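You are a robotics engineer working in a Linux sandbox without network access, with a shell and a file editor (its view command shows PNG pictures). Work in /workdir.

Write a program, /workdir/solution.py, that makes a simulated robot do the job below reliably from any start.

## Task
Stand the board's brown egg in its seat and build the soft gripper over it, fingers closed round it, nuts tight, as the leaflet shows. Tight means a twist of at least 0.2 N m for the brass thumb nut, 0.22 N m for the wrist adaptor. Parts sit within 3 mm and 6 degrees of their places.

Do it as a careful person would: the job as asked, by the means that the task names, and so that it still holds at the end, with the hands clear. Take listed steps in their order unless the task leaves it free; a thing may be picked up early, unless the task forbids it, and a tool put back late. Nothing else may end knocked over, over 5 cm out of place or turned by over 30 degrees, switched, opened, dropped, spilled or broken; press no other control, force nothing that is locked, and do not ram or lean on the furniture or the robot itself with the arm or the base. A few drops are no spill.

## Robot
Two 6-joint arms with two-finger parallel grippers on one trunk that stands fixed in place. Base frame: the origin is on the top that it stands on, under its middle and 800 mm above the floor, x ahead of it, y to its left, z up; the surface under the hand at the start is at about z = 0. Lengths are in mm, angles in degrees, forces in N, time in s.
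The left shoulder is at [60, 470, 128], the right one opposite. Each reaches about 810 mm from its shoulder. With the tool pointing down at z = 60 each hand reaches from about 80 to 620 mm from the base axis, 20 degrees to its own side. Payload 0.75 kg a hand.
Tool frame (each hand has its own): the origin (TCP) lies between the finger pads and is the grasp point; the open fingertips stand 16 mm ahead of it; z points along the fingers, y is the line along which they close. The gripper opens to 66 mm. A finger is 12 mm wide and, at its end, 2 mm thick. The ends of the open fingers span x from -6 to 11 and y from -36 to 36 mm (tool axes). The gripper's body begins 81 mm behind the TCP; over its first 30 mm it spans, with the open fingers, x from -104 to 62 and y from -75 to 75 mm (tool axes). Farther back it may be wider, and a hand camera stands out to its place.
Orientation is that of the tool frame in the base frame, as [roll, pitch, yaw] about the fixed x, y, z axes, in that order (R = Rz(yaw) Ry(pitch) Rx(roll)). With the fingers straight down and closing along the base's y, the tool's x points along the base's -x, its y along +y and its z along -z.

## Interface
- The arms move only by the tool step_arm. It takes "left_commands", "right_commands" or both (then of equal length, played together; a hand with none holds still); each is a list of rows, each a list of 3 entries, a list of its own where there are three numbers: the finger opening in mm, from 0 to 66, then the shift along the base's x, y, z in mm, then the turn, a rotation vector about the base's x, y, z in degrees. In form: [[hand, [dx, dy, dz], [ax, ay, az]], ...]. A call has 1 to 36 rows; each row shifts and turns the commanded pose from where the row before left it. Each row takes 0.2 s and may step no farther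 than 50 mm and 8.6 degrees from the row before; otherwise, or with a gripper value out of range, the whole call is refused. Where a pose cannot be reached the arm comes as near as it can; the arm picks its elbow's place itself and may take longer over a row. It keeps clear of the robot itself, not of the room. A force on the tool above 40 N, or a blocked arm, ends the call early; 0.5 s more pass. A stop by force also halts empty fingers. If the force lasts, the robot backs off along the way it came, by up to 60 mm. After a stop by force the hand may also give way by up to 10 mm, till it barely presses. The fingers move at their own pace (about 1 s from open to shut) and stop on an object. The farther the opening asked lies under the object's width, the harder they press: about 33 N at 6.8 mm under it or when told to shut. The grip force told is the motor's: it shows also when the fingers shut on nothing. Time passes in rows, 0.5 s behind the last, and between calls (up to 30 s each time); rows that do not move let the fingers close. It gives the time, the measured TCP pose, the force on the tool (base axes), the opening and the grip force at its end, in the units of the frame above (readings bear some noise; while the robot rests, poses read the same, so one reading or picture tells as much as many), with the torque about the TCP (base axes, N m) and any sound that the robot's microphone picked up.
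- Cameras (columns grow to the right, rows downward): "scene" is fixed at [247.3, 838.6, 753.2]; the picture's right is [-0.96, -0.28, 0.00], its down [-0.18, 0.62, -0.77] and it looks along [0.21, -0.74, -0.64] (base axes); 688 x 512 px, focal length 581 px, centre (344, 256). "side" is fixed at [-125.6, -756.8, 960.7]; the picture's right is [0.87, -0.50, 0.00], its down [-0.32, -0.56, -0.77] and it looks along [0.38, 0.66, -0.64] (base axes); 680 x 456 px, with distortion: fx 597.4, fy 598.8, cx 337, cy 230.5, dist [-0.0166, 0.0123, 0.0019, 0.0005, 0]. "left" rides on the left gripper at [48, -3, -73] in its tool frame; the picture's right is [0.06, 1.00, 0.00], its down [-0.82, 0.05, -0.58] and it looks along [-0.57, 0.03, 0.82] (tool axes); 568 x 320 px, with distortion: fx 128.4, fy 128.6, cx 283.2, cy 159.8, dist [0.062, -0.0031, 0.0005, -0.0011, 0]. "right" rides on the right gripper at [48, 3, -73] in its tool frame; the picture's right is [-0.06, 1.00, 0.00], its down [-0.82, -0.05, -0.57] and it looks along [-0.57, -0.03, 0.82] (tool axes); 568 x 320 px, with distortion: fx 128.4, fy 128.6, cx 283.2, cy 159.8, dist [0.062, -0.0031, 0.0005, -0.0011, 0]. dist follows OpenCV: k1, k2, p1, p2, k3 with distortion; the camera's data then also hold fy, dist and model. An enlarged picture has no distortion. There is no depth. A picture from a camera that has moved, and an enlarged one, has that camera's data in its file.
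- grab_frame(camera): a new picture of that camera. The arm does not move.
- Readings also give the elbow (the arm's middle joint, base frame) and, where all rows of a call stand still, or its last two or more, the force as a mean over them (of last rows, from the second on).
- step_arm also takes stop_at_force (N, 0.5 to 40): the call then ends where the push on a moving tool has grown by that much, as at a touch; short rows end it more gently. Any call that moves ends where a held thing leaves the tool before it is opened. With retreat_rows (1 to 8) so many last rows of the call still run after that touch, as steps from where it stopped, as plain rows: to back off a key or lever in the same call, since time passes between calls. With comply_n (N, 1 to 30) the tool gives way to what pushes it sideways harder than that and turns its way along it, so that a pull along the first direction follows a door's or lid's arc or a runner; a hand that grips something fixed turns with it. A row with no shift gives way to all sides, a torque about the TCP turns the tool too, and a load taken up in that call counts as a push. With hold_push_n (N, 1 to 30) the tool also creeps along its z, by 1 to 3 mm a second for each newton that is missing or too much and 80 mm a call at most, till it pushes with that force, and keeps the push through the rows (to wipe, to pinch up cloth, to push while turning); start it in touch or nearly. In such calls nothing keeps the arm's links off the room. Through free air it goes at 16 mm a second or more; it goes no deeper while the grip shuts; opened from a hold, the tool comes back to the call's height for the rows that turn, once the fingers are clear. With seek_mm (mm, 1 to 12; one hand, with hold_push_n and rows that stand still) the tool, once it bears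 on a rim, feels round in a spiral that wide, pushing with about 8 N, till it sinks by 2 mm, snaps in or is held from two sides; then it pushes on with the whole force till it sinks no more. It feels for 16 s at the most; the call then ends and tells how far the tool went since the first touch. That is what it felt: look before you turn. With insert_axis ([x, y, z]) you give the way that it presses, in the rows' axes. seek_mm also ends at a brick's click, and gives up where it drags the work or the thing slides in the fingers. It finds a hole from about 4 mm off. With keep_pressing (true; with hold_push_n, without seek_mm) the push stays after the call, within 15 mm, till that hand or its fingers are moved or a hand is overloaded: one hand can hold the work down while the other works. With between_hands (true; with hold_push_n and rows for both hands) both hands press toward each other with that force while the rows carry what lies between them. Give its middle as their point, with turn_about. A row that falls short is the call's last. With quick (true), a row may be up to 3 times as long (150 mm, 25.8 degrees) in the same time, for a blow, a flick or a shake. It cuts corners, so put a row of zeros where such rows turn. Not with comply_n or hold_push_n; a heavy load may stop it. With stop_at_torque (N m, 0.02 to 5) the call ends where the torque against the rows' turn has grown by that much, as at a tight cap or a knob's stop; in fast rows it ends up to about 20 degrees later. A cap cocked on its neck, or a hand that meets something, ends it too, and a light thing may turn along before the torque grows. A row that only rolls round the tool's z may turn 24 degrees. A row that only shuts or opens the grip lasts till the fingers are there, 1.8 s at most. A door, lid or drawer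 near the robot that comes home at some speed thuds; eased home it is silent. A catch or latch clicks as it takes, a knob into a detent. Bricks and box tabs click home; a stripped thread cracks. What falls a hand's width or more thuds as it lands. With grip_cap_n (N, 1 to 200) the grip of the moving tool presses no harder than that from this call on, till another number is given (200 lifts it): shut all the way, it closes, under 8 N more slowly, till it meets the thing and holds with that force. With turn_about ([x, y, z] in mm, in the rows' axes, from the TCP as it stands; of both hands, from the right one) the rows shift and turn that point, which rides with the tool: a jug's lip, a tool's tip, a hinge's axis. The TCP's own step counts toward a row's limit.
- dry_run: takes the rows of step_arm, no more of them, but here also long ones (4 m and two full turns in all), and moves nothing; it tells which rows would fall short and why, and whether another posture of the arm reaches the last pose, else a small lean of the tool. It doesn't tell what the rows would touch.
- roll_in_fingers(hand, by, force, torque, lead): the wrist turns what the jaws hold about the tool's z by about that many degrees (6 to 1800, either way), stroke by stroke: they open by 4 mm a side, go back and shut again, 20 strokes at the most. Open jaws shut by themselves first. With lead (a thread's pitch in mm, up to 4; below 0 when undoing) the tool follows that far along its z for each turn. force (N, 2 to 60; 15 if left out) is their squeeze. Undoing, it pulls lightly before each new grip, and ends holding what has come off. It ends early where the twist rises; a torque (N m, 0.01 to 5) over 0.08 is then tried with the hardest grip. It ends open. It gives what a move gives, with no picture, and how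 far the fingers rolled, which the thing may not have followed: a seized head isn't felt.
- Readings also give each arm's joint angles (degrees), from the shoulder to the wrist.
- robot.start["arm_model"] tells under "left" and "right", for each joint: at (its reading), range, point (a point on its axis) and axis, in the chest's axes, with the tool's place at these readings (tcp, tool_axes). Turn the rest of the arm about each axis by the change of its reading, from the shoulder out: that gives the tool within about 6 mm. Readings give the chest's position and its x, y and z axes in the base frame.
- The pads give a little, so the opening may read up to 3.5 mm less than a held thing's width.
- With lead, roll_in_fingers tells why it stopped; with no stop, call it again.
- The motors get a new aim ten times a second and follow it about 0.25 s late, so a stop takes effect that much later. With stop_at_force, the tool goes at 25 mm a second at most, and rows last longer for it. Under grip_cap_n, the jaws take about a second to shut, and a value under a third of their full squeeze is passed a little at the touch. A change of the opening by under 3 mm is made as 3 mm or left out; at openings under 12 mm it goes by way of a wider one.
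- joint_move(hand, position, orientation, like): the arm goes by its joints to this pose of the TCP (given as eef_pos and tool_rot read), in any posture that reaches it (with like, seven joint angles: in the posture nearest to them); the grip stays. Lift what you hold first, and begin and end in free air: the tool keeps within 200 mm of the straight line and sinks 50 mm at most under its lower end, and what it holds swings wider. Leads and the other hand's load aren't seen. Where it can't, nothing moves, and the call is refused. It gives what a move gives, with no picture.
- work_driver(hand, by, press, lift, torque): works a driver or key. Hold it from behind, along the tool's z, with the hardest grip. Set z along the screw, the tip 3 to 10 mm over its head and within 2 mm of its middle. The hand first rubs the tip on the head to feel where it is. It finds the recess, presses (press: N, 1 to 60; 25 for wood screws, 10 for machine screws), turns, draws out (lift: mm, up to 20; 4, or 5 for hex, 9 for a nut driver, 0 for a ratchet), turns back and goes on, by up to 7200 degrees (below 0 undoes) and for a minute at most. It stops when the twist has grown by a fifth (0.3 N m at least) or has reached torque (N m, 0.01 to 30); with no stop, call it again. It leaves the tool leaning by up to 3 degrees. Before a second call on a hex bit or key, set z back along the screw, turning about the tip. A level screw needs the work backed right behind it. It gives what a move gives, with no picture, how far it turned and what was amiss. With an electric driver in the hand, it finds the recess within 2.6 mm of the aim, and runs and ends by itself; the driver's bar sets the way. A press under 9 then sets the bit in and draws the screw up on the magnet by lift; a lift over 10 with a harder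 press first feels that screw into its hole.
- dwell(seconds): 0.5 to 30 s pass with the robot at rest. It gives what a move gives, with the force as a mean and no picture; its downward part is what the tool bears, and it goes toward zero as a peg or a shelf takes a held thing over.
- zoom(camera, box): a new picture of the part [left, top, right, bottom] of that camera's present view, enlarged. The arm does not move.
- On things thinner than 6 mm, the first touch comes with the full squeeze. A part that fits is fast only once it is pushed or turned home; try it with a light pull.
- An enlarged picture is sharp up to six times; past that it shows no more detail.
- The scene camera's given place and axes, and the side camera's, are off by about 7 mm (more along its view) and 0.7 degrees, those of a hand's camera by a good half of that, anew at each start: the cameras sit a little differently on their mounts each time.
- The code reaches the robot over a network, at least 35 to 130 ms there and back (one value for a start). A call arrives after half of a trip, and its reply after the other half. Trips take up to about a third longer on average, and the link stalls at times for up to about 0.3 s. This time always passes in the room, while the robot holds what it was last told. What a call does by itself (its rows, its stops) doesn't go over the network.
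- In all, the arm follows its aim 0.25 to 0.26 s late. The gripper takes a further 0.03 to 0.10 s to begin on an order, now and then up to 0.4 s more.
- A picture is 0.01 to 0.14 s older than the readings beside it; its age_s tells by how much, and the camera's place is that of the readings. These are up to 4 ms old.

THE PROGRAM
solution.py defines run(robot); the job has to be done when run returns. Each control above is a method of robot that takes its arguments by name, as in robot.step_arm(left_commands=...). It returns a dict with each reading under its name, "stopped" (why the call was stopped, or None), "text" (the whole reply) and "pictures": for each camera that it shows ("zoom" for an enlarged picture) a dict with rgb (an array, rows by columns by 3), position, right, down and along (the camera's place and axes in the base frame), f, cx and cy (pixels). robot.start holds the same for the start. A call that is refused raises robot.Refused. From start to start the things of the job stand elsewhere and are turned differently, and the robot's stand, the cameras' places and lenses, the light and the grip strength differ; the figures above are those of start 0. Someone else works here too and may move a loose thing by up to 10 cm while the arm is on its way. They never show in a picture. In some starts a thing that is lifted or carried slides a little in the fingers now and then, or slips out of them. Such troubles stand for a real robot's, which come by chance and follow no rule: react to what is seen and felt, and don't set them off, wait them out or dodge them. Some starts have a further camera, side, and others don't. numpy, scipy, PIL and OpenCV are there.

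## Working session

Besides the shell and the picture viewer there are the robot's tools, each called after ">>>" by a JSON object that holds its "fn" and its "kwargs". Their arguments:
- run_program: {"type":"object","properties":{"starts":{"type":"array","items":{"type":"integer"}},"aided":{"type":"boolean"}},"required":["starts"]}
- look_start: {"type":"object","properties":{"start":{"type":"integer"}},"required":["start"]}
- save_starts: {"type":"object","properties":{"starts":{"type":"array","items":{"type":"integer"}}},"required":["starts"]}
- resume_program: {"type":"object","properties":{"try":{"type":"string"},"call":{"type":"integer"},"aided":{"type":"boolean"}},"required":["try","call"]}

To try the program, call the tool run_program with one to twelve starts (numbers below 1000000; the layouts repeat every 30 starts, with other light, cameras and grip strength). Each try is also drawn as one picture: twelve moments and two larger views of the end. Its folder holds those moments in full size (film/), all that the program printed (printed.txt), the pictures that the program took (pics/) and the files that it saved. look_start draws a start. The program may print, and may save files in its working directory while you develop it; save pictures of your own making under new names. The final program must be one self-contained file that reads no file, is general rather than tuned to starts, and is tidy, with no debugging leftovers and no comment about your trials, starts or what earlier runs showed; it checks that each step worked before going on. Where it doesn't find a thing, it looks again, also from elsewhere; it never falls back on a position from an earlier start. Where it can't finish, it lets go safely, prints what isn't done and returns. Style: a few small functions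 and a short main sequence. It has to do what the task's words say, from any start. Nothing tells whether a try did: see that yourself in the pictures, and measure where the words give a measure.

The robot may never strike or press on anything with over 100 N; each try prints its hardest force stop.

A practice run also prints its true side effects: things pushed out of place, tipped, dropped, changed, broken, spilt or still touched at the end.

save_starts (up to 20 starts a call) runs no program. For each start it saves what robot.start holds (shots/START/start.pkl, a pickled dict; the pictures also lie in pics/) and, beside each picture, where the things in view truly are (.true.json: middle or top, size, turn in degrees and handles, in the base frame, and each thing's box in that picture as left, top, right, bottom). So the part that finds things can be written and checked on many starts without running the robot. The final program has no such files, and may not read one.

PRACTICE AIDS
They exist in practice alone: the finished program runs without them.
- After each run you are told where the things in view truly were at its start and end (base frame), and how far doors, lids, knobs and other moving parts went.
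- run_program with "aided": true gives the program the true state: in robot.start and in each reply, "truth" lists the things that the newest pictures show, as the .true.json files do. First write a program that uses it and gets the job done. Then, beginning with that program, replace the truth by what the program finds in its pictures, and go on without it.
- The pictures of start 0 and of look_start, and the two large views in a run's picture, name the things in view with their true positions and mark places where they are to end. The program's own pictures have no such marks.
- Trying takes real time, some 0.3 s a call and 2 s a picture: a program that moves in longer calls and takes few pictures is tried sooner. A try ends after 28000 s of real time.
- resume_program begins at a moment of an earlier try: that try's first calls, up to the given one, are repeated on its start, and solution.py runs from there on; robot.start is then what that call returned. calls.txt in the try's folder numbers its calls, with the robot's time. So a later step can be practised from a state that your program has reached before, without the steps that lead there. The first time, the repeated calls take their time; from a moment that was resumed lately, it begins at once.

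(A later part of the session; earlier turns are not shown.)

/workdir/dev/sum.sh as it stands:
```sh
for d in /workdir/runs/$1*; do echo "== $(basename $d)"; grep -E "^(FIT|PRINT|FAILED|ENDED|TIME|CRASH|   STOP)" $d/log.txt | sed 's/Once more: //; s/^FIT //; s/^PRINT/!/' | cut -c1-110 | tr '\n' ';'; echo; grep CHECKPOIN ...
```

>>> {"fn": "run_program", "kwargs": {"starts": [240,241,242,243,244,245,248,252,255,259,264,266], "aided": true}}

```text
start 240: the program ran to its end; ended at 2234 s after 1883 calls; force stops 0; side effects: none; picture: runs/059_start240/film.png
truly, at the start (base frame, mm): egg seat middle [219.0, 205.0, 18.0], turned 95.0 degrees; test egg middle [342.0, 362.0, 51.0], turned 94.0 degrees; gripper palm middle [490.0, 352.0, 52.0], turned -42.0 degrees; bellows finger middle [457.0, -44.0, 109.0], turned 0.0 degrees; seal ring middle [518.0, -156.0, 21.0], turned 102.0 degrees; bellows finger middle [457.0, -100.0, 109.0], turned 0.0 degrees; seal ring middle [413.0, -22.0, 28.0], turned 82.0 degrees; bellows finger middle [457.0, -156.0, 109.0], turned 0.0 degrees; seal ring middle [282.0, 184.0, 28.0], turned -9.0 degrees; air manifold middle [280.0, -65.0, 29.0], turned -90.0 degrees; brass thumb nut middle [347.0, 276.0, 30.0], turned -73.0 degrees; brass thumb nut middle [295.0, 284.0, 30.0], turned -174.0 degrees; brass thumb nut middle [263.0, 66.0, 30.0], turned -74.0 degrees; wrist adaptor middle [302.0, -194.0, 45.0], turned -32.0 degrees; inlet coupling middle [195.0, 256.0, 7.0], turned 111.0 degrees; trial stand middle [376.0, 100.0, 110.0], turned -90.0 degrees
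truly, at the end (base frame, mm): egg seat middle [362.0, 89.0, 49.0], turned -164.0 degrees; test egg middle [362.0, 89.0, 83.0], turned -146.0 degrees; gripper palm middle [357.0, 101.0, 203.0], turned 27.0 degrees; bellows finger middle [383.0, 120.0, 146.0], turned 57.0 degrees; seal ring middle [323.0, 92.0, 203.0], turned 49.0 degrees; bellows finger middle [327.0, 92.0, 146.0], turned 177.0 degrees; seal ring middle [380.0, 53.0, 203.0], turned 123.0 degrees; bellows finger middle [379.0, 56.0, 146.0], turned -63.0 degrees; seal ring middle [386.0, 122.0, 203.0], turned -102.0 degrees; air manifold middle [352.0, 90.0, 214.0], turned -94.0 degrees; brass thumb nut middle [331.0, 151.0, 190.0], turned 27.0 degrees; brass thumb nut middle [324.0, 30.0, 190.0], turned -74.0 degrees; brass thumb nut middle [432.0, 85.0, 190.0], turned -155.0 degrees; wrist adaptor middle [363.0, 89.0, 243.0], turned 54.0 degrees; inlet coupling middle [363.0, 89.0, 266.0], turned 21.0 degrees; left soft finger tip middle [305.0, -654.0, 108.0], turned to -0.0 degrees (shut 0.0, open 40.0)
truly, parts that move: left soft finger tip turns from 0 (shut) to 40 (open) degrees: -0 at the start, -0 to -0 on the way, -0 at the end

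start 241: the program ran to its end; ended at 2553 s after 2195 calls; force stops 0; side effects: none; picture: runs/059_start241/film.png
truly, at the start (base frame, mm): egg seat middle [217.0, 31.0, 18.0], turned 91.0 degrees; test egg middle [73.0, 232.0, 20.0], turned -135.0 degrees; gripper palm middle [501.0, 202.0, 52.0], turned 166.0 degrees; bellows finger middle [456.0, -144.0, 109.0], turned 0.0 degrees; seal ring middle [340.0, 204.0, 28.0], turned 77.0 degrees; bellows finger middle [456.0, -200.0, 109.0], turned 0.0 degrees; seal ring middle [397.0, -149.0, 28.0], turned -166.0 degrees; bellows finger middle [456.0, -256.0, 109.0], turned 0.0 degrees; seal ring middle [502.0, -144.0, 28.0], turned 51.0 degrees; air manifold middle [376.0, -286.0, 29.0], turned 49.0 degrees; brass thumb nut middle [347.0, 260.0, 30.0], turned -90.0 degrees; brass thumb nut middle [478.0, 90.0, 30.0], turned -5.0 degrees; brass thumb nut middle [269.0, 113.0, 30.0], turned 53.0 degrees; wrist adaptor middle [253.0, -336.0, 21.0], turned 0.0 degrees; inlet coupling middle [332.0, 101.0, 30.0], turned 3.0 degrees; trial stand middle [376.0, 0.0, 110.0], turned -90.0 degrees
truly, at the end (base frame, mm): egg seat middle [367.0, -3.0, 49.0], turned -86.0 degrees; test egg middle [367.0, -3.0, 83.0], turned 20.0 degrees; gripper palm middle [360.0, 8.0, 203.0], turned 31.0 degrees; bellows finger middle [329.0, -4.0, 146.0], turned -179.0 degrees; bellows finger middle [385.0, -35.0, 146.0], turned -57.0 degrees; seal ring middle [385.0, 31.0, 203.0], turned -126.0 degrees; bellows finger middle [384.0, 29.0, 146.0], turned 62.0 degrees; seal ring middle [325.0, -4.0, 203.0], turned -52.0 degrees; air manifold middle [370.0, 5.0, 214.0], turned 151.0 degrees; brass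 thumb nut middle [333.0, -65.0, 190.0], turned 101.0 degrees; brass thumb nut middle [331.0, 56.0, 190.0], turned -13.0 degrees; brass thumb nut middle [437.0, -2.0, 190.0], turned -65.0 degrees; wrist adaptor middle [366.0, -3.0, 243.0], turned -103.0 degrees; inlet coupling middle [366.0, -4.0, 266.0], turned 130.0 degrees; small brown mushroom middle [325.0, 474.0, 21.0], turned -50.0 degrees; small brown mushroom middle [355.0, 510.0, 20.0], turned 42.0 degrees
truly, parts that move: left soft finger tip turns from 0 (shut) to 40 (open) degrees: -0 at the start, -0 to -0 on the way, -0 at the end

start 242: the program ran to its end; ended at 2379 s after 2073 calls; force stops 0; side effects: none; picture: runs/059_start242/film.png
truly, at the start (base frame, mm): egg seat middle [343.0, 213.0, 37.0], turned 69.0 degrees; test egg middle [280.0, 208.0, 53.0], turned -90.0 degrees; gripper palm middle [483.0, 190.0, 52.0], turned 140.0 degrees; bellows finger middle [457.0, -194.0, 109.0], turned 0.0 degrees; seal ring middle [514.0, -186.0, 23.0], turned -37.0 degrees; bellows finger middle [457.0, -250.0, 109.0], turned 0.0 degrees; seal ring middle [397.0, -331.0, 28.0], turned -132.0 degrees; bellows finger middle [457.0, -306.0, 109.0], turned 0.0 degrees; seal ring middle [349.0, -184.0, 28.0], turned 4.0 degrees; air manifold middle [259.0, -206.0, 29.0], turned -90.0 degrees; brass thumb nut middle [275.0, -21.0, 30.0], turned 77.0 degrees; brass thumb nut middle [343.0, 150.0, 30.0], turned -90.0 degrees; brass thumb nut middle [267.0, 72.0, 30.0], turned 37.0 degrees; wrist adaptor middle [315.0, -340.0, 45.0], turned 14.0 degrees; inlet coupling middle [349.0, 56.0, 30.0], turned 166.0 degrees; trial stand middle [376.0, -50.0, 110.0], turned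 -90.0 degrees
truly, at the end (base frame, mm): egg seat middle [369.0, -49.0, 49.0], turned -143.0 degrees; test egg middle [369.0, -49.0, 83.0], turned -135.0 degrees; gripper palm middle [363.0, -37.0, 203.0], turned 28.0 degrees; bellows finger middle [387.0, -81.0, 146.0], turned -63.0 degrees; seal ring middle [329.0, -47.0, 203.0], turned -16.0 degrees; bellows finger middle [333.0, -47.0, 146.0], turned 178.0 degrees; bellows finger middle [389.0, -17.0, 146.0], turned 60.0 degrees; seal ring middle [391.0, -15.0, 203.0], turned -8.0 degrees; air manifold middle [374.0, -40.0, 214.0], turned 147.0 degrees; brass thumb nut middle [337.0, 13.0, 190.0], turned -4.0 degrees; brass thumb nut middle [332.0, -108.0, 190.0], turned -3.0 degrees; brass thumb nut middle [439.0, -52.0, 190.0], turned 22.0 degrees; wrist adaptor middle [369.0, -48.0, 243.0], turned 160.0 degrees; inlet coupling middle [370.0, -48.0, 267.0], turned 109.0 degrees; small brown mushroom middle [328.0, 548.0, 20.0], turned 109.0 degrees; white mushroom middle [370.0, 520.0, 19.0], turned 10.0 degrees

start 243: the program ran to its end; ended at 3087 s after 2578 calls; force stops 0; side effects: none; picture: runs/059_start243/film.png
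truly, at the start (base frame, mm): egg seat middle [218.0, 192.0, 37.0], turned 23.0 degrees; test egg middle [507.0, 23.0, 34.0], turned -105.0 degrees; gripper palm middle [455.0, 263.0, 52.0], turned -69.0 degrees; bellows finger middle [407.0, -144.0, 109.0], turned 0.0 degrees; seal ring middle [383.0, -317.0, 12.0], turned -2.0 degrees; bellows finger middle [407.0, -200.0, 109.0], turned 0.0 degrees; seal ring middle [421.0, -77.0, 28.0], turned -175.0 degrees; bellows finger middle [406.0, -256.0, 109.0], turned 0.0 degrees; seal ring middle [451.0, -166.0, 28.0], turned -118.0 degrees; air manifold middle [226.0, -167.0, 29.0], turned 174.0 degrees; brass thumb nut middle [443.0, 137.0, 30.0], turned -21.0 degrees; brass thumb nut middle [310.0, 210.0, 30.0], turned 41.0 degrees; brass thumb nut middle [289.0, 261.0, 30.0], turned -99.0 degrees; wrist adaptor middle [336.0, -118.0, 45.0], turned -74.0 degrees; inlet coupling middle [198.0, 18.0, 30.0], turned -141.0 degrees; trial stand middle [326.0, 0.0, 110.0], turned -90.0 degrees
truly, at the end (base frame, mm): egg seat middle [314.0, -13.0, 49.0], turned -49.0 degrees; test egg middle [312.0, -13.0, 83.0], turned 176.0 degrees; gripper palm middle [304.0, -23.0, 203.0], turned 136.0 degrees; bellows finger middle [323.0, -48.0, 146.0], turned -73.0 degrees; seal ring middle [324.0, -52.0, 203.0], turned 144.0 degrees; bellows finger middle [278.0, -5.0, 146.0], turned 166.0 degrees; seal ring middle [324.0, -52.0, 213.0], turned -79.0 degrees; bellows finger middle [338.0, 13.0, 146.0], turned 46.0 degrees; seal ring middle [340.0, 15.0, 203.0], turned 112.0 degrees; air manifold middle [226.0, -168.0, 29.0], turned 174.0 degrees; brass thumb nut middle [294.0, 54.0, 190.0], turned -113.0 degrees; brass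 thumb nut middle [382.0, -30.0, 190.0], turned 156.0 degrees; brass thumb nut middle [265.0, -64.0, 190.0], turned 52.0 degrees; wrist adaptor middle [336.0, -120.0, 45.0], turned -74.0 degrees; inlet coupling middle [199.0, 16.0, 30.0], turned -141.0 degrees; white mushroom middle [342.0, 505.0, 18.0], turned -132.0 degrees
truly, parts that move: egg box lid turns from 0 (shut) to 150 (open) degrees: -0 at the start, -0 to -0 on the way, -0 at the end

start 244: the program ran to its end; ended at 2999 s after 2275 calls; force stops 0; side effects: none; picture: runs/059_start244/film.png
truly, at the start (base frame, mm): egg seat middle [251.0, 183.0, 37.0], turned 78.0 degrees; test egg middle [330.0, 198.0, 51.0], turned -125.0 degrees; gripper palm middle [460.0, 186.0, 52.0], turned 0.0 degrees; bellows finger middle [457.0, -144.0, 109.0], turned 0.0 degrees; seal ring middle [514.0, -86.0, 22.0], turned 28.0 degrees; bellows finger middle [457.0, -200.0, 109.0], turned 0.0 degrees; seal ring middle [514.0, -25.0, 23.0], turned -94.0 degrees; bellows finger middle [456.0, -256.0, 109.0], turned 0.0 degrees; seal ring middle [377.0, -260.0, 28.0], turned 83.0 degrees; air manifold middle [274.0, -157.0, 29.0], turned -176.0 degrees; brass thumb nut middle [251.0, 70.0, 30.0], turned -39.0 degrees; brass thumb nut middle [437.0, 309.0, 25.0], turned 21.0 degrees; brass thumb nut middle [345.0, 283.0, 30.0], turned 163.0 degrees; wrist adaptor middle [260.0, -237.0, 45.0], turned -97.0 degrees; inlet coupling middle [514.0, 70.0, 27.0], turned 26.0 degrees; trial stand middle [376.0, 0.0, 110.0], turned -90.0 degrees
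truly, at the end (base frame, mm): egg seat middle [367.0, -5.0, 49.0], turned 18.0 degrees; test egg middle [367.0, -4.0, 83.0], turned 164.0 degrees; gripper palm middle [361.0, 5.0, 203.0], turned 31.0 degrees; bellows finger middle [331.0, -6.0, 146.0], turned -180.0 degrees; seal ring middle [516.0, -89.0, 19.0], turned 22.0 degrees; bellows finger middle [389.0, -42.0, 146.0], turned -61.0 degrees; seal ring middle [390.0, -45.0, 203.0], turned -38.0 degrees; bellows finger middle [385.0, 27.0, 146.0], turned 61.0 degrees; seal ring middle [387.0, 30.0, 203.0], turned -130.0 degrees; air manifold middle [278.0, -163.0, 29.0], turned -176.0 degrees; brass thumb nut middle [437.0, -4.0, 190.0], turned -160.0 degrees; brass thumb nut middle [333.0, -66.0, 190.0], turned -153.0 degrees; brass thumb nut middle [331.0, 55.0, 190.0], turned -18.0 degrees; wrist adaptor middle [264.0, -243.0, 45.0], turned -97.0 degrees; inlet coupling middle [528.0, 46.0, 21.0], turned -40.0 degrees; small brown mushroom middle [325.0, 474.0, 21.0], turned -50.0 degrees
truly, parts that move: egg box lid turns from 0 (shut) to 150 (open) degrees: -0 at the start, -0 to -0 on the way, -0 at the end; left soft finger tip turns from 0 (shut) to 40 (open) degrees: -0 at the start, -0 to -0 on the way, -0 at the end

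start 245: the program ran to its end; ended at 2948 s after 2722 calls; force stops 0; side effects: none; picture: runs/059_start245/film.png
truly, at the start (base frame, mm): egg seat middle [489.0, 115.0, 37.0], turned -2.0 degrees; test egg middle [280.0, 258.0, 53.0], turned -90.0 degrees; gripper palm middle [475.0, 293.0, 52.0], turned 57.0 degrees; bellows finger middle [457.0, -144.0, 109.0], turned 0.0 degrees; seal ring middle [353.0, -178.0, 28.0], turned 26.0 degrees; bellows finger middle [457.0, -200.0, 109.0], turned 0.0 degrees; seal ring middle [406.0, -269.0, 28.0], turned -38.0 degrees; bellows finger middle [457.0, -256.0, 109.0], turned 0.0 degrees; seal ring middle [278.0, -26.0, 28.0], turned -33.0 degrees; air manifold middle [244.0, -172.0, 29.0], turned 122.0 degrees; brass thumb nut middle [196.0, 132.0, 8.0], turned 84.0 degrees; brass thumb nut middle [256.0, 11.0, 30.0], turned -87.0 degrees; brass thumb nut middle [326.0, 158.0, 30.0], turned 178.0 degrees; wrist adaptor middle [330.0, -268.0, 45.0], turned -90.0 degrees; inlet coupling middle [317.0, 208.0, 31.0], turned -173.0 degrees; trial stand middle [376.0, 0.0, 110.0], turned -90.0 degrees
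truly, at the end (base frame, mm): egg seat middle [375.0, -5.0, 49.0], turned -6.0 degrees; test egg middle [374.0, -5.0, 83.0], turned 53.0 degrees; gripper palm middle [387.0, -6.0, 203.0], turned -93.0 degrees; bellows finger middle [337.0, -3.0, 146.0], turned 177.0 degrees; seal ring middle [334.0, -2.0, 203.0], turned 74.0 degrees; bellows finger middle [390.0, -38.0, 146.0], turned -63.0 degrees; seal ring middle [391.0, -41.0, 203.0], turned 33.0 degrees; bellows finger middle [394.0, 26.0, 146.0], turned 57.0 degrees; seal ring middle [397.0, 28.0, 203.0], turned -53.0 degrees; air manifold middle [378.0, -14.0, 214.0], turned 25.0 degrees; brass thumb nut middle [336.0, -64.0, 190.0], turned -7.0 degrees; brass thumb nut middle [444.0, -9.0, 190.0], turned -45.0 degrees; brass thumb nut middle [343.0, 57.0, 190.0], turned -111.0 degrees; wrist adaptor middle [374.0, -5.0, 242.0], turned -137.0 degrees; inlet coupling middle [374.0, -5.0, 266.0], turned 109.0 degrees; mushroom punnet middle [350.0, 535.0, 25.0], turned -90.0 degrees
truly, parts that move: egg box lid turns from 0 (shut) to 150 (open) degrees: -0 at the start, -0 to -0 on the way, -0 at the end; left soft finger tip turns from 0 (shut) to 40 (open) degrees: -0 at the start, -0 to -0 on the way, -0 at the end

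start 248: the program ran to its end; ended at 2391 s after 1897 calls; force stops 0; side effects: none; picture: runs/059_start248/film.png
truly, at the start (base frame, mm): egg seat middle [439.0, 91.0, 37.0], turned -111.0 degrees; test egg middle [282.0, 318.0, 51.0], turned -35.0 degrees; gripper palm middle [398.0, 250.0, 52.0], turned -90.0 degrees; bellows finger middle [407.0, -94.0, 109.0], turned 0.0 degrees; seal ring middle [464.0, -138.0, 19.0], turned 145.0 degrees; bellows finger middle [407.0, -150.0, 109.0], turned 0.0 degrees; seal ring middle [423.0, 20.0, 28.0], turned -77.0 degrees; bellows finger middle [407.0, -206.0, 109.0], turned 0.0 degrees; seal ring middle [366.0, -151.0, 28.0], turned 17.0 degrees; air manifold middle [230.0, -115.0, 29.0], turned -90.0 degrees; brass thumb nut middle [391.0, 365.0, 27.0], turned 4.0 degrees; brass thumb nut middle [200.0, -24.0, 30.0], turned 14.0 degrees; brass thumb nut middle [451.0, -40.0, 30.0], turned 6.0 degrees; wrist adaptor middle [314.0, -139.0, 45.0], turned 178.0 degrees; inlet coupling middle [129.0, 162.0, 7.0], turned -60.0 degrees; trial stand middle [326.0, 50.0, 110.0], turned -90.0 degrees
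truly, at the end (base frame, mm): egg seat middle [321.0, 37.0, 49.0], turned -128.0 degrees; test egg middle [321.0, 37.0, 83.0], turned 24.0 degrees; gripper palm middle [315.0, 26.0, 203.0], turned 150.0 degrees; bellows finger middle [285.0, 37.0, 146.0], turned 179.0 degrees; seal ring middle [281.0, 37.0, 203.0], turned 37.0 degrees; bellows finger middle [339.0, 69.0, 146.0], turned 60.0 degrees; seal ring middle [341.0, 72.0, 203.0], turned -44.0 degrees; bellows finger middle [339.0, 5.0, 146.0], turned -60.0 degrees; seal ring middle [340.0, 2.0, 203.0], turned 77.0 degrees; air manifold middle [326.0, 28.0, 214.0], turned 29.0 degrees; brass thumb nut middle [285.0, 98.0, 190.0], turned 91.0 degrees; brass thumb nut middle [390.0, 38.0, 190.0], turned -16.0 degrees; brass thumb nut middle [285.0, -23.0, 190.0], turned 77.0 degrees; wrist adaptor middle [321.0, 37.0, 242.0], turned 140.0 degrees; inlet coupling middle [321.0, 37.0, 266.0], turned -145.0 degrees; left soft finger tip middle [255.0, -704.0, 108.0], turned to -0.0 degrees (shut 0.0, open 40.0)
truly, parts that move: air pump switch slides from 0 (shut) to 16 (open) mm: 0 at the start, 0 to 0 on the way, 0 at the end; left soft finger upper link turns from 0 (shut) to 40 (open) degrees: -0.1 at the start, -0.1 to -0.1 on the way, -0.1 at the end; left soft finger tip turns from 0 (shut) to 40 (open) degrees: -0 at the start, -0 to -0 on the way, -0 at the end

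start 252: the program ran to its end; ended at 2359 s after 1974 calls; force stops 0; side effects: none; picture: runs/059_start252/film.png
truly, at the start (base frame, mm): egg seat middle [219.0, 26.0, 18.0], turned -105.0 degrees; test egg middle [264.0, 251.0, 51.0], turned 173.0 degrees; gripper palm middle [448.0, 250.0, 52.0], turned -90.0 degrees; bellows finger middle [457.0, -94.0, 109.0], turned 0.0 degrees; seal ring middle [309.0, 197.0, 28.0], turned 130.0 degrees; bellows finger middle [457.0, -150.0, 109.0], turned 0.0 degrees; seal ring middle [495.0, -44.0, 28.0], turned -63.0 degrees; bellows finger middle [457.0, -206.0, 109.0], turned 0.0 degrees; seal ring middle [343.0, -242.0, 28.0], turned -139.0 degrees; air manifold middle [264.0, -120.0, 29.0], turned -94.0 degrees; brass thumb nut middle [416.0, 363.0, 27.0], turned -2.0 degrees; brass thumb nut middle [307.0, 362.0, 21.0], turned 162.0 degrees; brass thumb nut middle [267.0, 119.0, 30.0], turned -95.0 degrees; wrist adaptor middle [295.0, -289.0, 26.0], turned 167.0 degrees; inlet coupling middle [248.0, -29.0, 30.0], turned 112.0 degrees; trial stand middle [376.0, 50.0, 110.0], turned -90.0 degrees
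truly, at the end (base frame, mm): egg seat middle [369.0, 51.0, 49.0], turned 43.0 degrees; test egg middle [368.0, 50.0, 83.0], turned -33.0 degrees; gripper palm middle [364.0, 39.0, 203.0], turned 156.0 degrees; bellows finger middle [457.0, -98.0, 109.0], turned 0.0 degrees; seal ring middle [310.0, 194.0, 28.0], turned 130.0 degrees; bellows finger middle [457.0, -154.0, 109.0], turned 0.0 degrees; seal ring middle [496.0, -48.0, 28.0], turned -63.0 degrees; bellows finger middle [457.0, -210.0, 109.0], turned 0.0 degrees; seal ring middle [344.0, -245.0, 28.0], turned -139.0 degrees; air manifold middle [265.0, -123.0, 29.0], turned -94.0 degrees; brass thumb nut middle [416.0, 362.0, 27.0], turned -2.0 degrees; brass thumb nut middle [267.0, 152.0, 30.0], turned 106.0 degrees; wrist adaptor middle [295.0, -289.0, 26.0], turned 167.0 degrees; inlet coupling middle [250.0, -32.0, 30.0], turned 112.0 degrees; left soft finger tip middle [305.0, -704.0, 108.0], turned to -0.0 degrees (shut 0.0, open 40.0); egg middle [299.0, 407.0, 34.0], turned -166.0 degrees
truly, parts that move: left soft finger tip turns from 0 (shut) to 40 (open) degrees: -0 at the start, -0 to -0 on the way, -0 at the end; egg box lid turns from 0 (shut) to 150 (open) degrees: -0 at the start, -0 to -0 on the way, -0 at the end; air pump switch slides from 0 (shut) to 16 (open) mm: 0 at the start, 0 to 0 on the way, 0 at the end; left soft finger upper link turns from 0 (shut) to 40 (open) degrees: -0.1 at the start, -0.1 to -0.1 on the way, -0.1 at the end; left soft finger lower link turns from 0 (shut) to 40 (open) degrees: -0.1 at the start, -0.1 to -0.1 on the way, -0.1 at the end

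start 255: the program ran to its end; ended at 2391 s after 1652 calls; force stops 0; side effects: none; picture: runs/059_start255/film.png
truly, at the start (base frame, mm): egg seat middle [351.0, 318.0, 37.0], turned -107.0 degrees; test egg middle [280.0, 308.0, 53.0], turned -90.0 degrees; gripper palm middle [506.0, 285.0, 52.0], turned -83.0 degrees; bellows finger middle [457.0, -94.0, 109.0], turned 0.0 degrees; seal ring middle [414.0, -213.0, 28.0], turned 114.0 degrees; bellows finger middle [457.0, -150.0, 109.0], turned 0.0 degrees; seal ring middle [225.0, 110.0, 5.0], turned -50.0 degrees; bellows finger middle [457.0, -206.0, 109.0], turned 0.0 degrees; seal ring middle [514.0, -79.0, 21.0], turned -16.0 degrees; air manifold middle [240.0, -190.0, 27.0], turned 80.0 degrees; brass thumb nut middle [207.0, 226.0, 8.0], turned 111.0 degrees; brass thumb nut middle [325.0, 197.0, 30.0], turned 63.0 degrees; brass thumb nut middle [515.0, -24.0, 25.0], turned -58.0 degrees; wrist adaptor middle [248.0, 31.0, 45.0], turned -85.0 degrees; inlet coupling middle [522.0, 182.0, 21.0], turned 27.0 degrees; trial stand middle [376.0, 50.0, 110.0], turned -90.0 degrees
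truly, at the end (base frame, mm): egg seat middle [335.0, 45.0, 49.0], turned 21.0 degrees; test egg middle [334.0, 45.0, 83.0], turned -159.0 degrees; gripper palm middle [327.0, 34.0, 203.0], turned 144.0 degrees; bellows finger middle [356.0, 73.0, 146.0], turned 55.0 degrees; seal ring middle [358.0, 76.0, 203.0], turned -147.0 degrees; bellows finger middle [350.0, 11.0, 146.0], turned -65.0 degrees; seal ring middle [225.0, 110.0, 5.0], turned -50.0 degrees; bellows finger middle [298.0, 48.0, 146.0], turned 175.0 degrees; seal ring middle [351.0, 8.0, 203.0], turned -74.0 degrees; air manifold middle [166.0, -173.0, 19.0], turned 85.0 degrees; brass thumb nut middle [306.0, 109.0, 190.0], turned -117.0 degrees; brass thumb nut middle [404.0, 37.0, 190.0], turned 162.0 degrees; brass thumb nut middle [293.0, -12.0, 190.0], turned -82.0 degrees; wrist adaptor middle [220.0, 38.0, 45.0], turned -91.0 degrees; inlet coupling middle [523.0, 180.0, 21.0], turned 26.0 degrees; left soft finger tip middle [305.0, -704.0, 108.0], turned to -0.0 degrees (shut 0.0, open 40.0)
truly, parts that move: left soft finger tip turns from 0 (shut) to 40 (open) degrees: -0 at the start, -0 to -0 on the way, -0 at the end

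start 259: the program ran to its end; ended at 2404 s after 2080 calls; force stops 0; side effects: none; picture: runs/059_start259/film.png
truly, at the start (base frame, mm): egg seat middle [489.0, 38.0, 37.0], turned 1.0 degrees; test egg middle [280.0, 208.0, 53.0], turned -90.0 degrees; gripper palm middle [469.0, 190.0, 52.0], turned 34.0 degrees; bellows finger middle [457.0, -194.0, 109.0], turned 0.0 degrees; seal ring middle [257.0, -161.0, 28.0], turned -40.0 degrees; bellows finger middle [457.0, -250.0, 109.0], turned 0.0 degrees; seal ring middle [255.0, -37.0, 28.0], turned -141.0 degrees; bellows finger middle [457.0, -306.0, 109.0], turned 0.0 degrees; seal ring middle [502.0, -93.0, 28.0], turned -103.0 degrees; air manifold middle [271.0, -261.0, 29.0], turned -154.0 degrees; brass thumb nut middle [252.0, 49.0, 30.0], turned -58.0 degrees; brass thumb nut middle [340.0, 174.0, 30.0], turned 71.0 degrees; brass thumb nut middle [252.0, -90.0, 30.0], turned -40.0 degrees; wrist adaptor middle [484.0, -390.0, 26.0], turned 0.0 degrees; inlet coupling middle [343.0, 216.0, 31.0], turned -130.0 degrees; trial stand middle [376.0, -50.0, 110.0], turned -90.0 degrees
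truly, at the end (base frame, mm): egg seat middle [371.0, -51.0, 49.0], turned -91.0 degrees; test egg middle [371.0, -51.0, 83.0], turned -151.0 degrees; gripper palm middle [383.0, -51.0, 203.0], turned -91.0 degrees; bellows finger middle [387.0, -83.0, 146.0], turned -61.0 degrees; bellows finger middle [389.0, -19.0, 146.0], turned 59.0 degrees; seal ring middle [392.0, -16.0, 203.0], turned -48.0 degrees; bellows finger middle [334.0, -50.0, 146.0], turned 179.0 degrees; seal ring middle [331.0, -49.0, 203.0], turned -143.0 degrees; air manifold middle [360.0, -51.0, 214.0], turned -92.0 degrees; brass thumb nut middle [335.0, -111.0, 190.0], turned -107.0 degrees; brass thumb nut middle [337.0, 10.0, 190.0], turned -80.0 degrees; brass thumb nut middle [441.0, -52.0, 190.0], turned 30.0 degrees; wrist adaptor middle [370.0, -50.0, 242.0], turned 79.0 degrees; inlet coupling middle [370.0, -50.0, 266.0], turned 113.0 degrees; small brown mushroom middle [328.0, 548.0, 20.0], turned 109.0 degrees; white mushroom middle [370.0, 520.0, 19.0], turned 10.0 degrees
truly, parts that move: egg box lid turns from 0 (shut) to 150 (open) degrees: -0 at the start, -0 to -0 on the way, -0 at the end

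start 264: the program ran to its end; ended at 2659 s after 2215 calls; force stops 0; side effects: none; picture: runs/059_start264/film.png
truly, at the start (base frame, mm): egg seat middle [280.0, 175.0, 37.0], turned -90.0 degrees; test egg middle [280.0, 308.0, 53.0], turned -90.0 degrees; gripper palm middle [470.0, 228.0, 52.0], turned 94.0 degrees; bellows finger middle [457.0, -94.0, 109.0], turned 0.0 degrees; seal ring middle [496.0, -191.0, 28.0], turned -147.0 degrees; bellows finger middle [457.0, -150.0, 109.0], turned 0.0 degrees; seal ring middle [412.0, -174.0, 28.0], turned -117.0 degrees; bellows finger middle [457.0, -206.0, 109.0], turned 0.0 degrees; seal ring middle [365.0, -240.0, 28.0], turned -53.0 degrees; air manifold middle [280.0, -115.0, 29.0], turned -90.0 degrees; brass thumb nut middle [190.0, 70.0, 8.0], turned -33.0 degrees; brass thumb nut middle [363.0, 299.0, 30.0], turned -107.0 degrees; brass thumb nut middle [411.0, -114.0, 30.0], turned -178.0 degrees; wrist adaptor middle [260.0, -236.0, 45.0], turned 62.0 degrees; inlet coupling middle [192.0, 17.0, 7.0], turned 87.0 degrees; trial stand middle [376.0, 50.0, 110.0], turned -90.0 degrees
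truly, at the end (base frame, mm): egg seat middle [350.0, 44.0, 49.0], turned -37.0 degrees; test egg middle [350.0, 44.0, 83.0], turned 71.0 degrees; gripper palm middle [345.0, 32.0, 203.0], turned 159.0 degrees; bellows finger middle [363.0, 78.0, 146.0], turned 69.0 degrees; seal ring middle [310.0, 38.0, 203.0], turned 105.0 degrees; bellows finger middle [372.0, 15.0, 146.0], turned -51.0 degrees; seal ring middle [374.0, 13.0, 203.0], turned -23.0 degrees; bellows finger middle [313.0, 39.0, 146.0], turned -171.0 degrees; seal ring middle [364.0, 81.0, 203.0], turned 82.0 degrees; air manifold middle [353.0, 53.0, 214.0], turned 157.0 degrees; brass thumb nut middle [324.0, -21.0, 190.0], turned 25.0 degrees; brass thumb nut middle [419.0, 56.0, 190.0], turned 50.0 degrees; brass thumb nut middle [305.0, 99.0, 190.0], turned -144.0 degrees; wrist adaptor middle [349.0, 44.0, 243.0], turned -129.0 degrees; inlet coupling middle [350.0, 44.0, 266.0], turned 34.0 degrees; left soft finger tip middle [305.0, -704.0, 108.0], turned to -0.0 degrees (shut 0.0, open 40.0)
truly, parts that move: left soft finger tip turns from 0 (shut) to 40 (open) degrees: -0 at the start, -0 to -0 on the way, -0 at the end

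start 266: the program ran to its end; ended at 2749 s after 2259 calls; force stops 0; side effects: none; picture: runs/059_start266/film.png
truly, at the start (base frame, mm): egg seat middle [333.0, 137.0, 37.0], turned -103.0 degrees; test egg middle [280.0, 208.0, 53.0], turned -90.0 degrees; gripper palm middle [448.0, 150.0, 52.0], turned -90.0 degrees; bellows finger middle [457.0, -194.0, 109.0], turned 0.0 degrees; seal ring middle [513.0, -307.0, 21.0], turned 90.0 degrees; bellows finger middle [456.0, -250.0, 109.0], turned 0.0 degrees; seal ring middle [498.0, -104.0, 28.0], turned -129.0 degrees; bellows finger middle [456.0, -306.0, 109.0], turned 0.0 degrees; seal ring middle [232.0, -138.0, 7.0], turned 75.0 degrees; air manifold middle [378.0, -212.0, 29.0], turned 167.0 degrees; brass thumb nut middle [347.0, 210.0, 30.0], turned -90.0 degrees; brass thumb nut middle [342.0, 81.0, 30.0], turned 25.0 degrees; brass thumb nut middle [248.0, 15.0, 30.0], turned 114.0 degrees; wrist adaptor middle [250.0, -338.0, 45.0], turned -4.0 degrees; inlet coupling middle [250.0, 108.0, 30.0], turned -159.0 degrees; trial stand middle [376.0, -50.0, 110.0], turned -90.0 degrees
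truly, at the end (base frame, mm): egg seat middle [400.0, -60.0, 49.0], turned -128.0 degrees; test egg middle [401.0, -59.0, 83.0], turned -123.0 degrees; gripper palm middle [395.0, -72.0, 203.0], turned 155.0 degrees; bellows finger middle [421.0, -90.0, 146.0], turned -56.0 degrees; seal ring middle [423.0, -93.0, 203.0], turned 174.0 degrees; bellows finger middle [364.0, -63.0, 146.0], turned -176.0 degrees; seal ring middle [361.0, -63.0, 203.0], turned -160.0 degrees; bellows finger middle [417.0, -27.0, 146.0], turned 66.0 degrees; seal ring middle [418.0, -24.0, 203.0], turned -2.0 degrees; air manifold middle [404.0, -52.0, 214.0], turned 153.0 degrees; brass thumb nut middle [370.0, -123.0, 190.0], turned 4.0 degrees; brass thumb nut middle [361.0, -2.0, 190.0], turned 106.0 degrees; brass thumb nut middle [470.0, -54.0, 190.0], turned 132.0 degrees; wrist adaptor middle [401.0, -60.0, 242.0], turned 115.0 degrees; inlet coupling middle [401.0, -60.0, 266.0], turned -66.0 degrees; small brown mushroom middle [328.0, 548.0, 20.0], turned 109.0 degrees
```

```bash
cd /workdir; sh dev/sum.sh 059
```

```text
== 059_start240
seat 1;egg 1;palm 1;nut 1;nut 2;nut 3;finger 1;finger 2;finger 3;ring 1;ring 2;ring 3;manifold 1;adaptor 1;coupling 1;
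CHECKPOINT 1880 t 2230 wall 4398 cpu 333 {'step_arm': [1342, 3160, 2219], 'grab_frame': [160, 124, 0], 'zoom': [378, 384, 0]}
== 059_start241
seat 1;egg 1;palm 1;nut 1;nut 2;nut 3;finger 1;finger 2;finger 3;ring 1;ring 2;! 1522 the ring is not where it was seen.;ring 3;manifold 1;adaptor 1;! 1808 the adaptor is not where it was.;   STOP 1839 stopped in row 6 (right hand): the held thing left the tool; the commanded pose is now the measur;! 1839 the right arm met something.;coupling 1;
CHECKPOINT 2192 t 2546 wall 4904 cpu 387 {'step_arm': [1553, 3405, 2534], 'grab_frame': [178, 148, 0], 'zoom': [461, 471, 0]}
== 059_start242
seat 1;egg 1;palm 1;nut 1;nut 2;nut 3;finger 1;! 1065 the fingers missed the finger.;finger 2;finger 3;ring 1;ring 2;ring 3;manifold 1;adaptor 1;coupling 1;
CHECKPOINT 2070 t 2371 wall 4920 cpu 345 {'step_arm': [1473, 3567, 2359], 'grab_frame': [157, 119, 0], 'zoom': [440, 447, 0]}
== 059_start243
seat 1;egg 1;palm 1;   STOP 249 stopped in row 8 (left hand): the held thing left the tool; the commanded pose is now the measured;! 249 the left arm met something.;nut 1;nut 2;nut 3;finger 1;finger 2;finger 3;ring 1;ring 2;! 1414 the ring is not where it was seen.;   STOP 1508 stopped in row 1 (right hand): the held thing left the tool; the commanded pose is now the measur;! 1508 the right hand met something.;   STOP 1515 stopped in row 1 (right hand): the held thing left the tool; the commanded pose is now the measur;! 1555 the left arm has no free way.;   STOP 1573 stopped in row 13 (left hand): the arm was blocked; the commanded pose is now the measured one;! 1573 the left arm met something.;! 1676 the ring has slipped.;! 1843 the ring does not sit right.;ring 3;! 1935 no ring is to be seen.;! 1992 no ring is to be seen.;! 2049 no ring is to be seen.;! 2106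 no ring is to be seen.;! 2163 no ring is to be seen.;! 2224 no ring is to be seen.;! 2281 no ring is to be seen.;! 2337 no ring is to be seen.;! 2394 no ring is to be seen.;! 2451 no ring is to be seen.;! 2515 the ring is not where it was seen.;! 2575 no ring is to be seen.;FAILED the ring is not fitted;ENDED the ring is not fitted;
CHECKPOINT 2575 t 3078 wall 5652 cpu 575 {'step_arm': [1496, 3591, 3052], 'grab_frame': [429, 339, 0], 'zoom': [637, 580, 0], 'joint_move': [13, 18, 16]}
== 059_start244
seat 1;egg 1;! 132 the egg is not where it was.;! 144 the egg is not where it was seen.;palm 1;nut 1;nut 2;nut 3;finger 1;finger 2;finger 3;ring 1;ring 2;! 1449 no hand gets at the ring.;! 1461 the ring is not where it was seen.;! 1480 the ring is not where it was seen.;   STOP 1562 stopped in row 6 (right hand): the held thing left the tool; the commanded pose is now the measur;! 1563 the ring has slipped.;   STOP 1573 stopped in row 1 (right hand): the held thing left the tool; the commanded pose is now the measur;! 1573 the right hand met something.;! 1617 the ring has slipped.;ring 3;! 1708 no hand gets at the ring.;! 1714 no camera gets near enough.;! 1776 no ring is to be seen.;! 1834 no ring is to be seen.;! 1893 no ring is to be seen.;! 1952 no ring is to be seen.;! 2010 no ring is to be seen.;! 2069 no ring is to be seen.;! 2129 no ring is to be seen.;! 2185 no ring is to be seen.;! 2250 no ring is to be seen.;! 2272 no camera gets near enough.;FAILED the ring is not fitted;ENDED the ring is not fitted;
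CHECKPOINT 2272 t 2993 wall 5502 cpu 681 {'step_arm': [1343, 3205, 2978], 'grab_frame': [373, 367, 0], 'zoom': [556, 655, 0]}
== 059_start245
seat 1;! 50 the seat is not where it was.;! 62 the seat is not where it was seen.;egg 1;palm 1;nut 1;! 472 the hand does not get round the nut.;nut 2;nut 3;finger 1;finger 2;finger 3;ring 1;ring 2;   STOP 1840 stopped in row 1 (right hand): the held thing left the tool; the commanded pose is now the measur;! 1840 the right hand met something.;ring 3;manifold 1;   STOP 2053 stopped in row 1 (right hand): the held thing left the tool; the commanded pose is now the measur;! 2053 the right hand met something.;adaptor 1;coupling 1;! 2607 the coupling does not sit right.;
CHECKPOINT 2718 t 2936 wall 5738 cpu 439 {'step_arm': [1937, 4086, 2924], 'grab_frame': [219, 178, 0], 'zoom': [562, 559, 0]}
== 059_start248
seat 1;egg 1;palm 1;nut 1;nut 2;nut 3;finger 1;finger 2;! 874 the finger is not where it was.;! 886 the finger is not where it was seen.;finger 3;! 1029 no finger is to be seen.;ring 1;ring 2;ring 3;manifold 1;adaptor 1;coupling 1;! 1769 the coupling does not sit right.;
CHECKPOINT 1894 t 2386 wall 4824 cpu 398 {'step_arm': [1302, 3393, 2375], 'grab_frame': [195, 154, 0], 'zoom': [397, 395, 0]}
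== 059_start252
seat 1;egg 1;! 176 the egg does not sit right.;palm 1;nut 1;! 607 the left arm has no free way.;! 627 the left arm has no free way.;! 645 the left arm has no free way.;! 663 the left arm has no free way.;   STOP 671 stopped in row 11 (left hand): the arm was blocked; the commanded pose is now the measured one;! 671 the left arm met something.;! 745 the nut is not where it was seen.;! 902 the nut does not go home.;! 1132 the nut does not go home.;! 1348 the nut does not go home.;! 1554 the nut does not go home.;! 1704 the nut does not go home.;! 1939 the nut does not go home.;FAILED the nut is not fitted;ENDED the nut is not fitted;
CHECKPOINT 1939 t 2323 wall 4508 cpu 318 {'step_arm': [1280, 3098, 2278], 'grab_frame': [211, 228, 0], 'zoom': [422, 422, 0], 'joint_move': [26, 61, 31]}
== 059_start255
seat 1;egg 1;palm 1;nut 1;nut 2;nut 3;! 803 the fingers missed the nut.;finger 1;finger 2;finger 3;ring 1;! 1319 the ring is not where it was seen.;ring 2;ring 3;! 1519 no hand gets at the ring.;! 1531 no hand gets at the ring.;! 1542 no hand gets at the ring.;! 1554 no hand gets at the ring.;! 1565 no hand gets at the ring.;! 1578 no hand gets at the ring.;! 1590 no hand gets at the ring.;! 1602 no hand gets at the ring.;! 1614 no hand gets at the ring.;! 1625 no hand gets at the ring.;! 1637 no hand gets at the ring.;! 1649 no hand gets at the ring.;FAILED the ring is not fitted;ENDED the ring is not fitted;
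CHECKPOINT 1649 t 2356 wall 4725 cpu 745 {'step_arm': [1092, 2559, 2342], 'grab_frame': [204, 447, 0], 'zoom': [353, 384, 0]}
== 059_start259
seat 1;egg 1;palm 1;nut 1;nut 2;nut 3;finger 1;finger 2;finger 3;ring 1;ring 2;ring 3;manifold 1;adaptor 1;coupling 1;
CHECKPOINT 2077 t 2398 wall 4803 cpu 349 {'step_arm': [1501, 3458, 2385], 'grab_frame': [148, 113, 0], 'zoom': [428, 431, 0]}
== 059_start264
seat 1;egg 1;palm 1;nut 1;nut 2;nut 3;finger 1;finger 2;finger 3;ring 1;! 1439 the ring is not where it was seen.;ring 2;ring 3;! 1673 the ring does not sit right.;manifold 1;adaptor 1;coupling 1;
CHECKPOINT 2212 t 2654 wall 5377 cpu 417 {'step_arm': [1586, 3754, 2642], 'grab_frame': [170, 161, 0], 'zoom': [456, 538, 0]}
== 059_start266
seat 1;egg 1;palm 1;nut 1;! 495 the fingers missed the nut.;nut 2;nut 3;finger 1;finger 2;finger 3;ring 1;ring 2;! 1470 the ring is not where it was seen.;ring 3;manifold 1;adaptor 1;coupling 1;! 2234 the egg takes long to stand up.;
CHECKPOINT 2256 t 2741 wall 5413 cpu 438 {'step_arm': [1591, 3819, 2726], 'grab_frame': [195, 203, 0], 'zoom': [470, 476, 0]}
```

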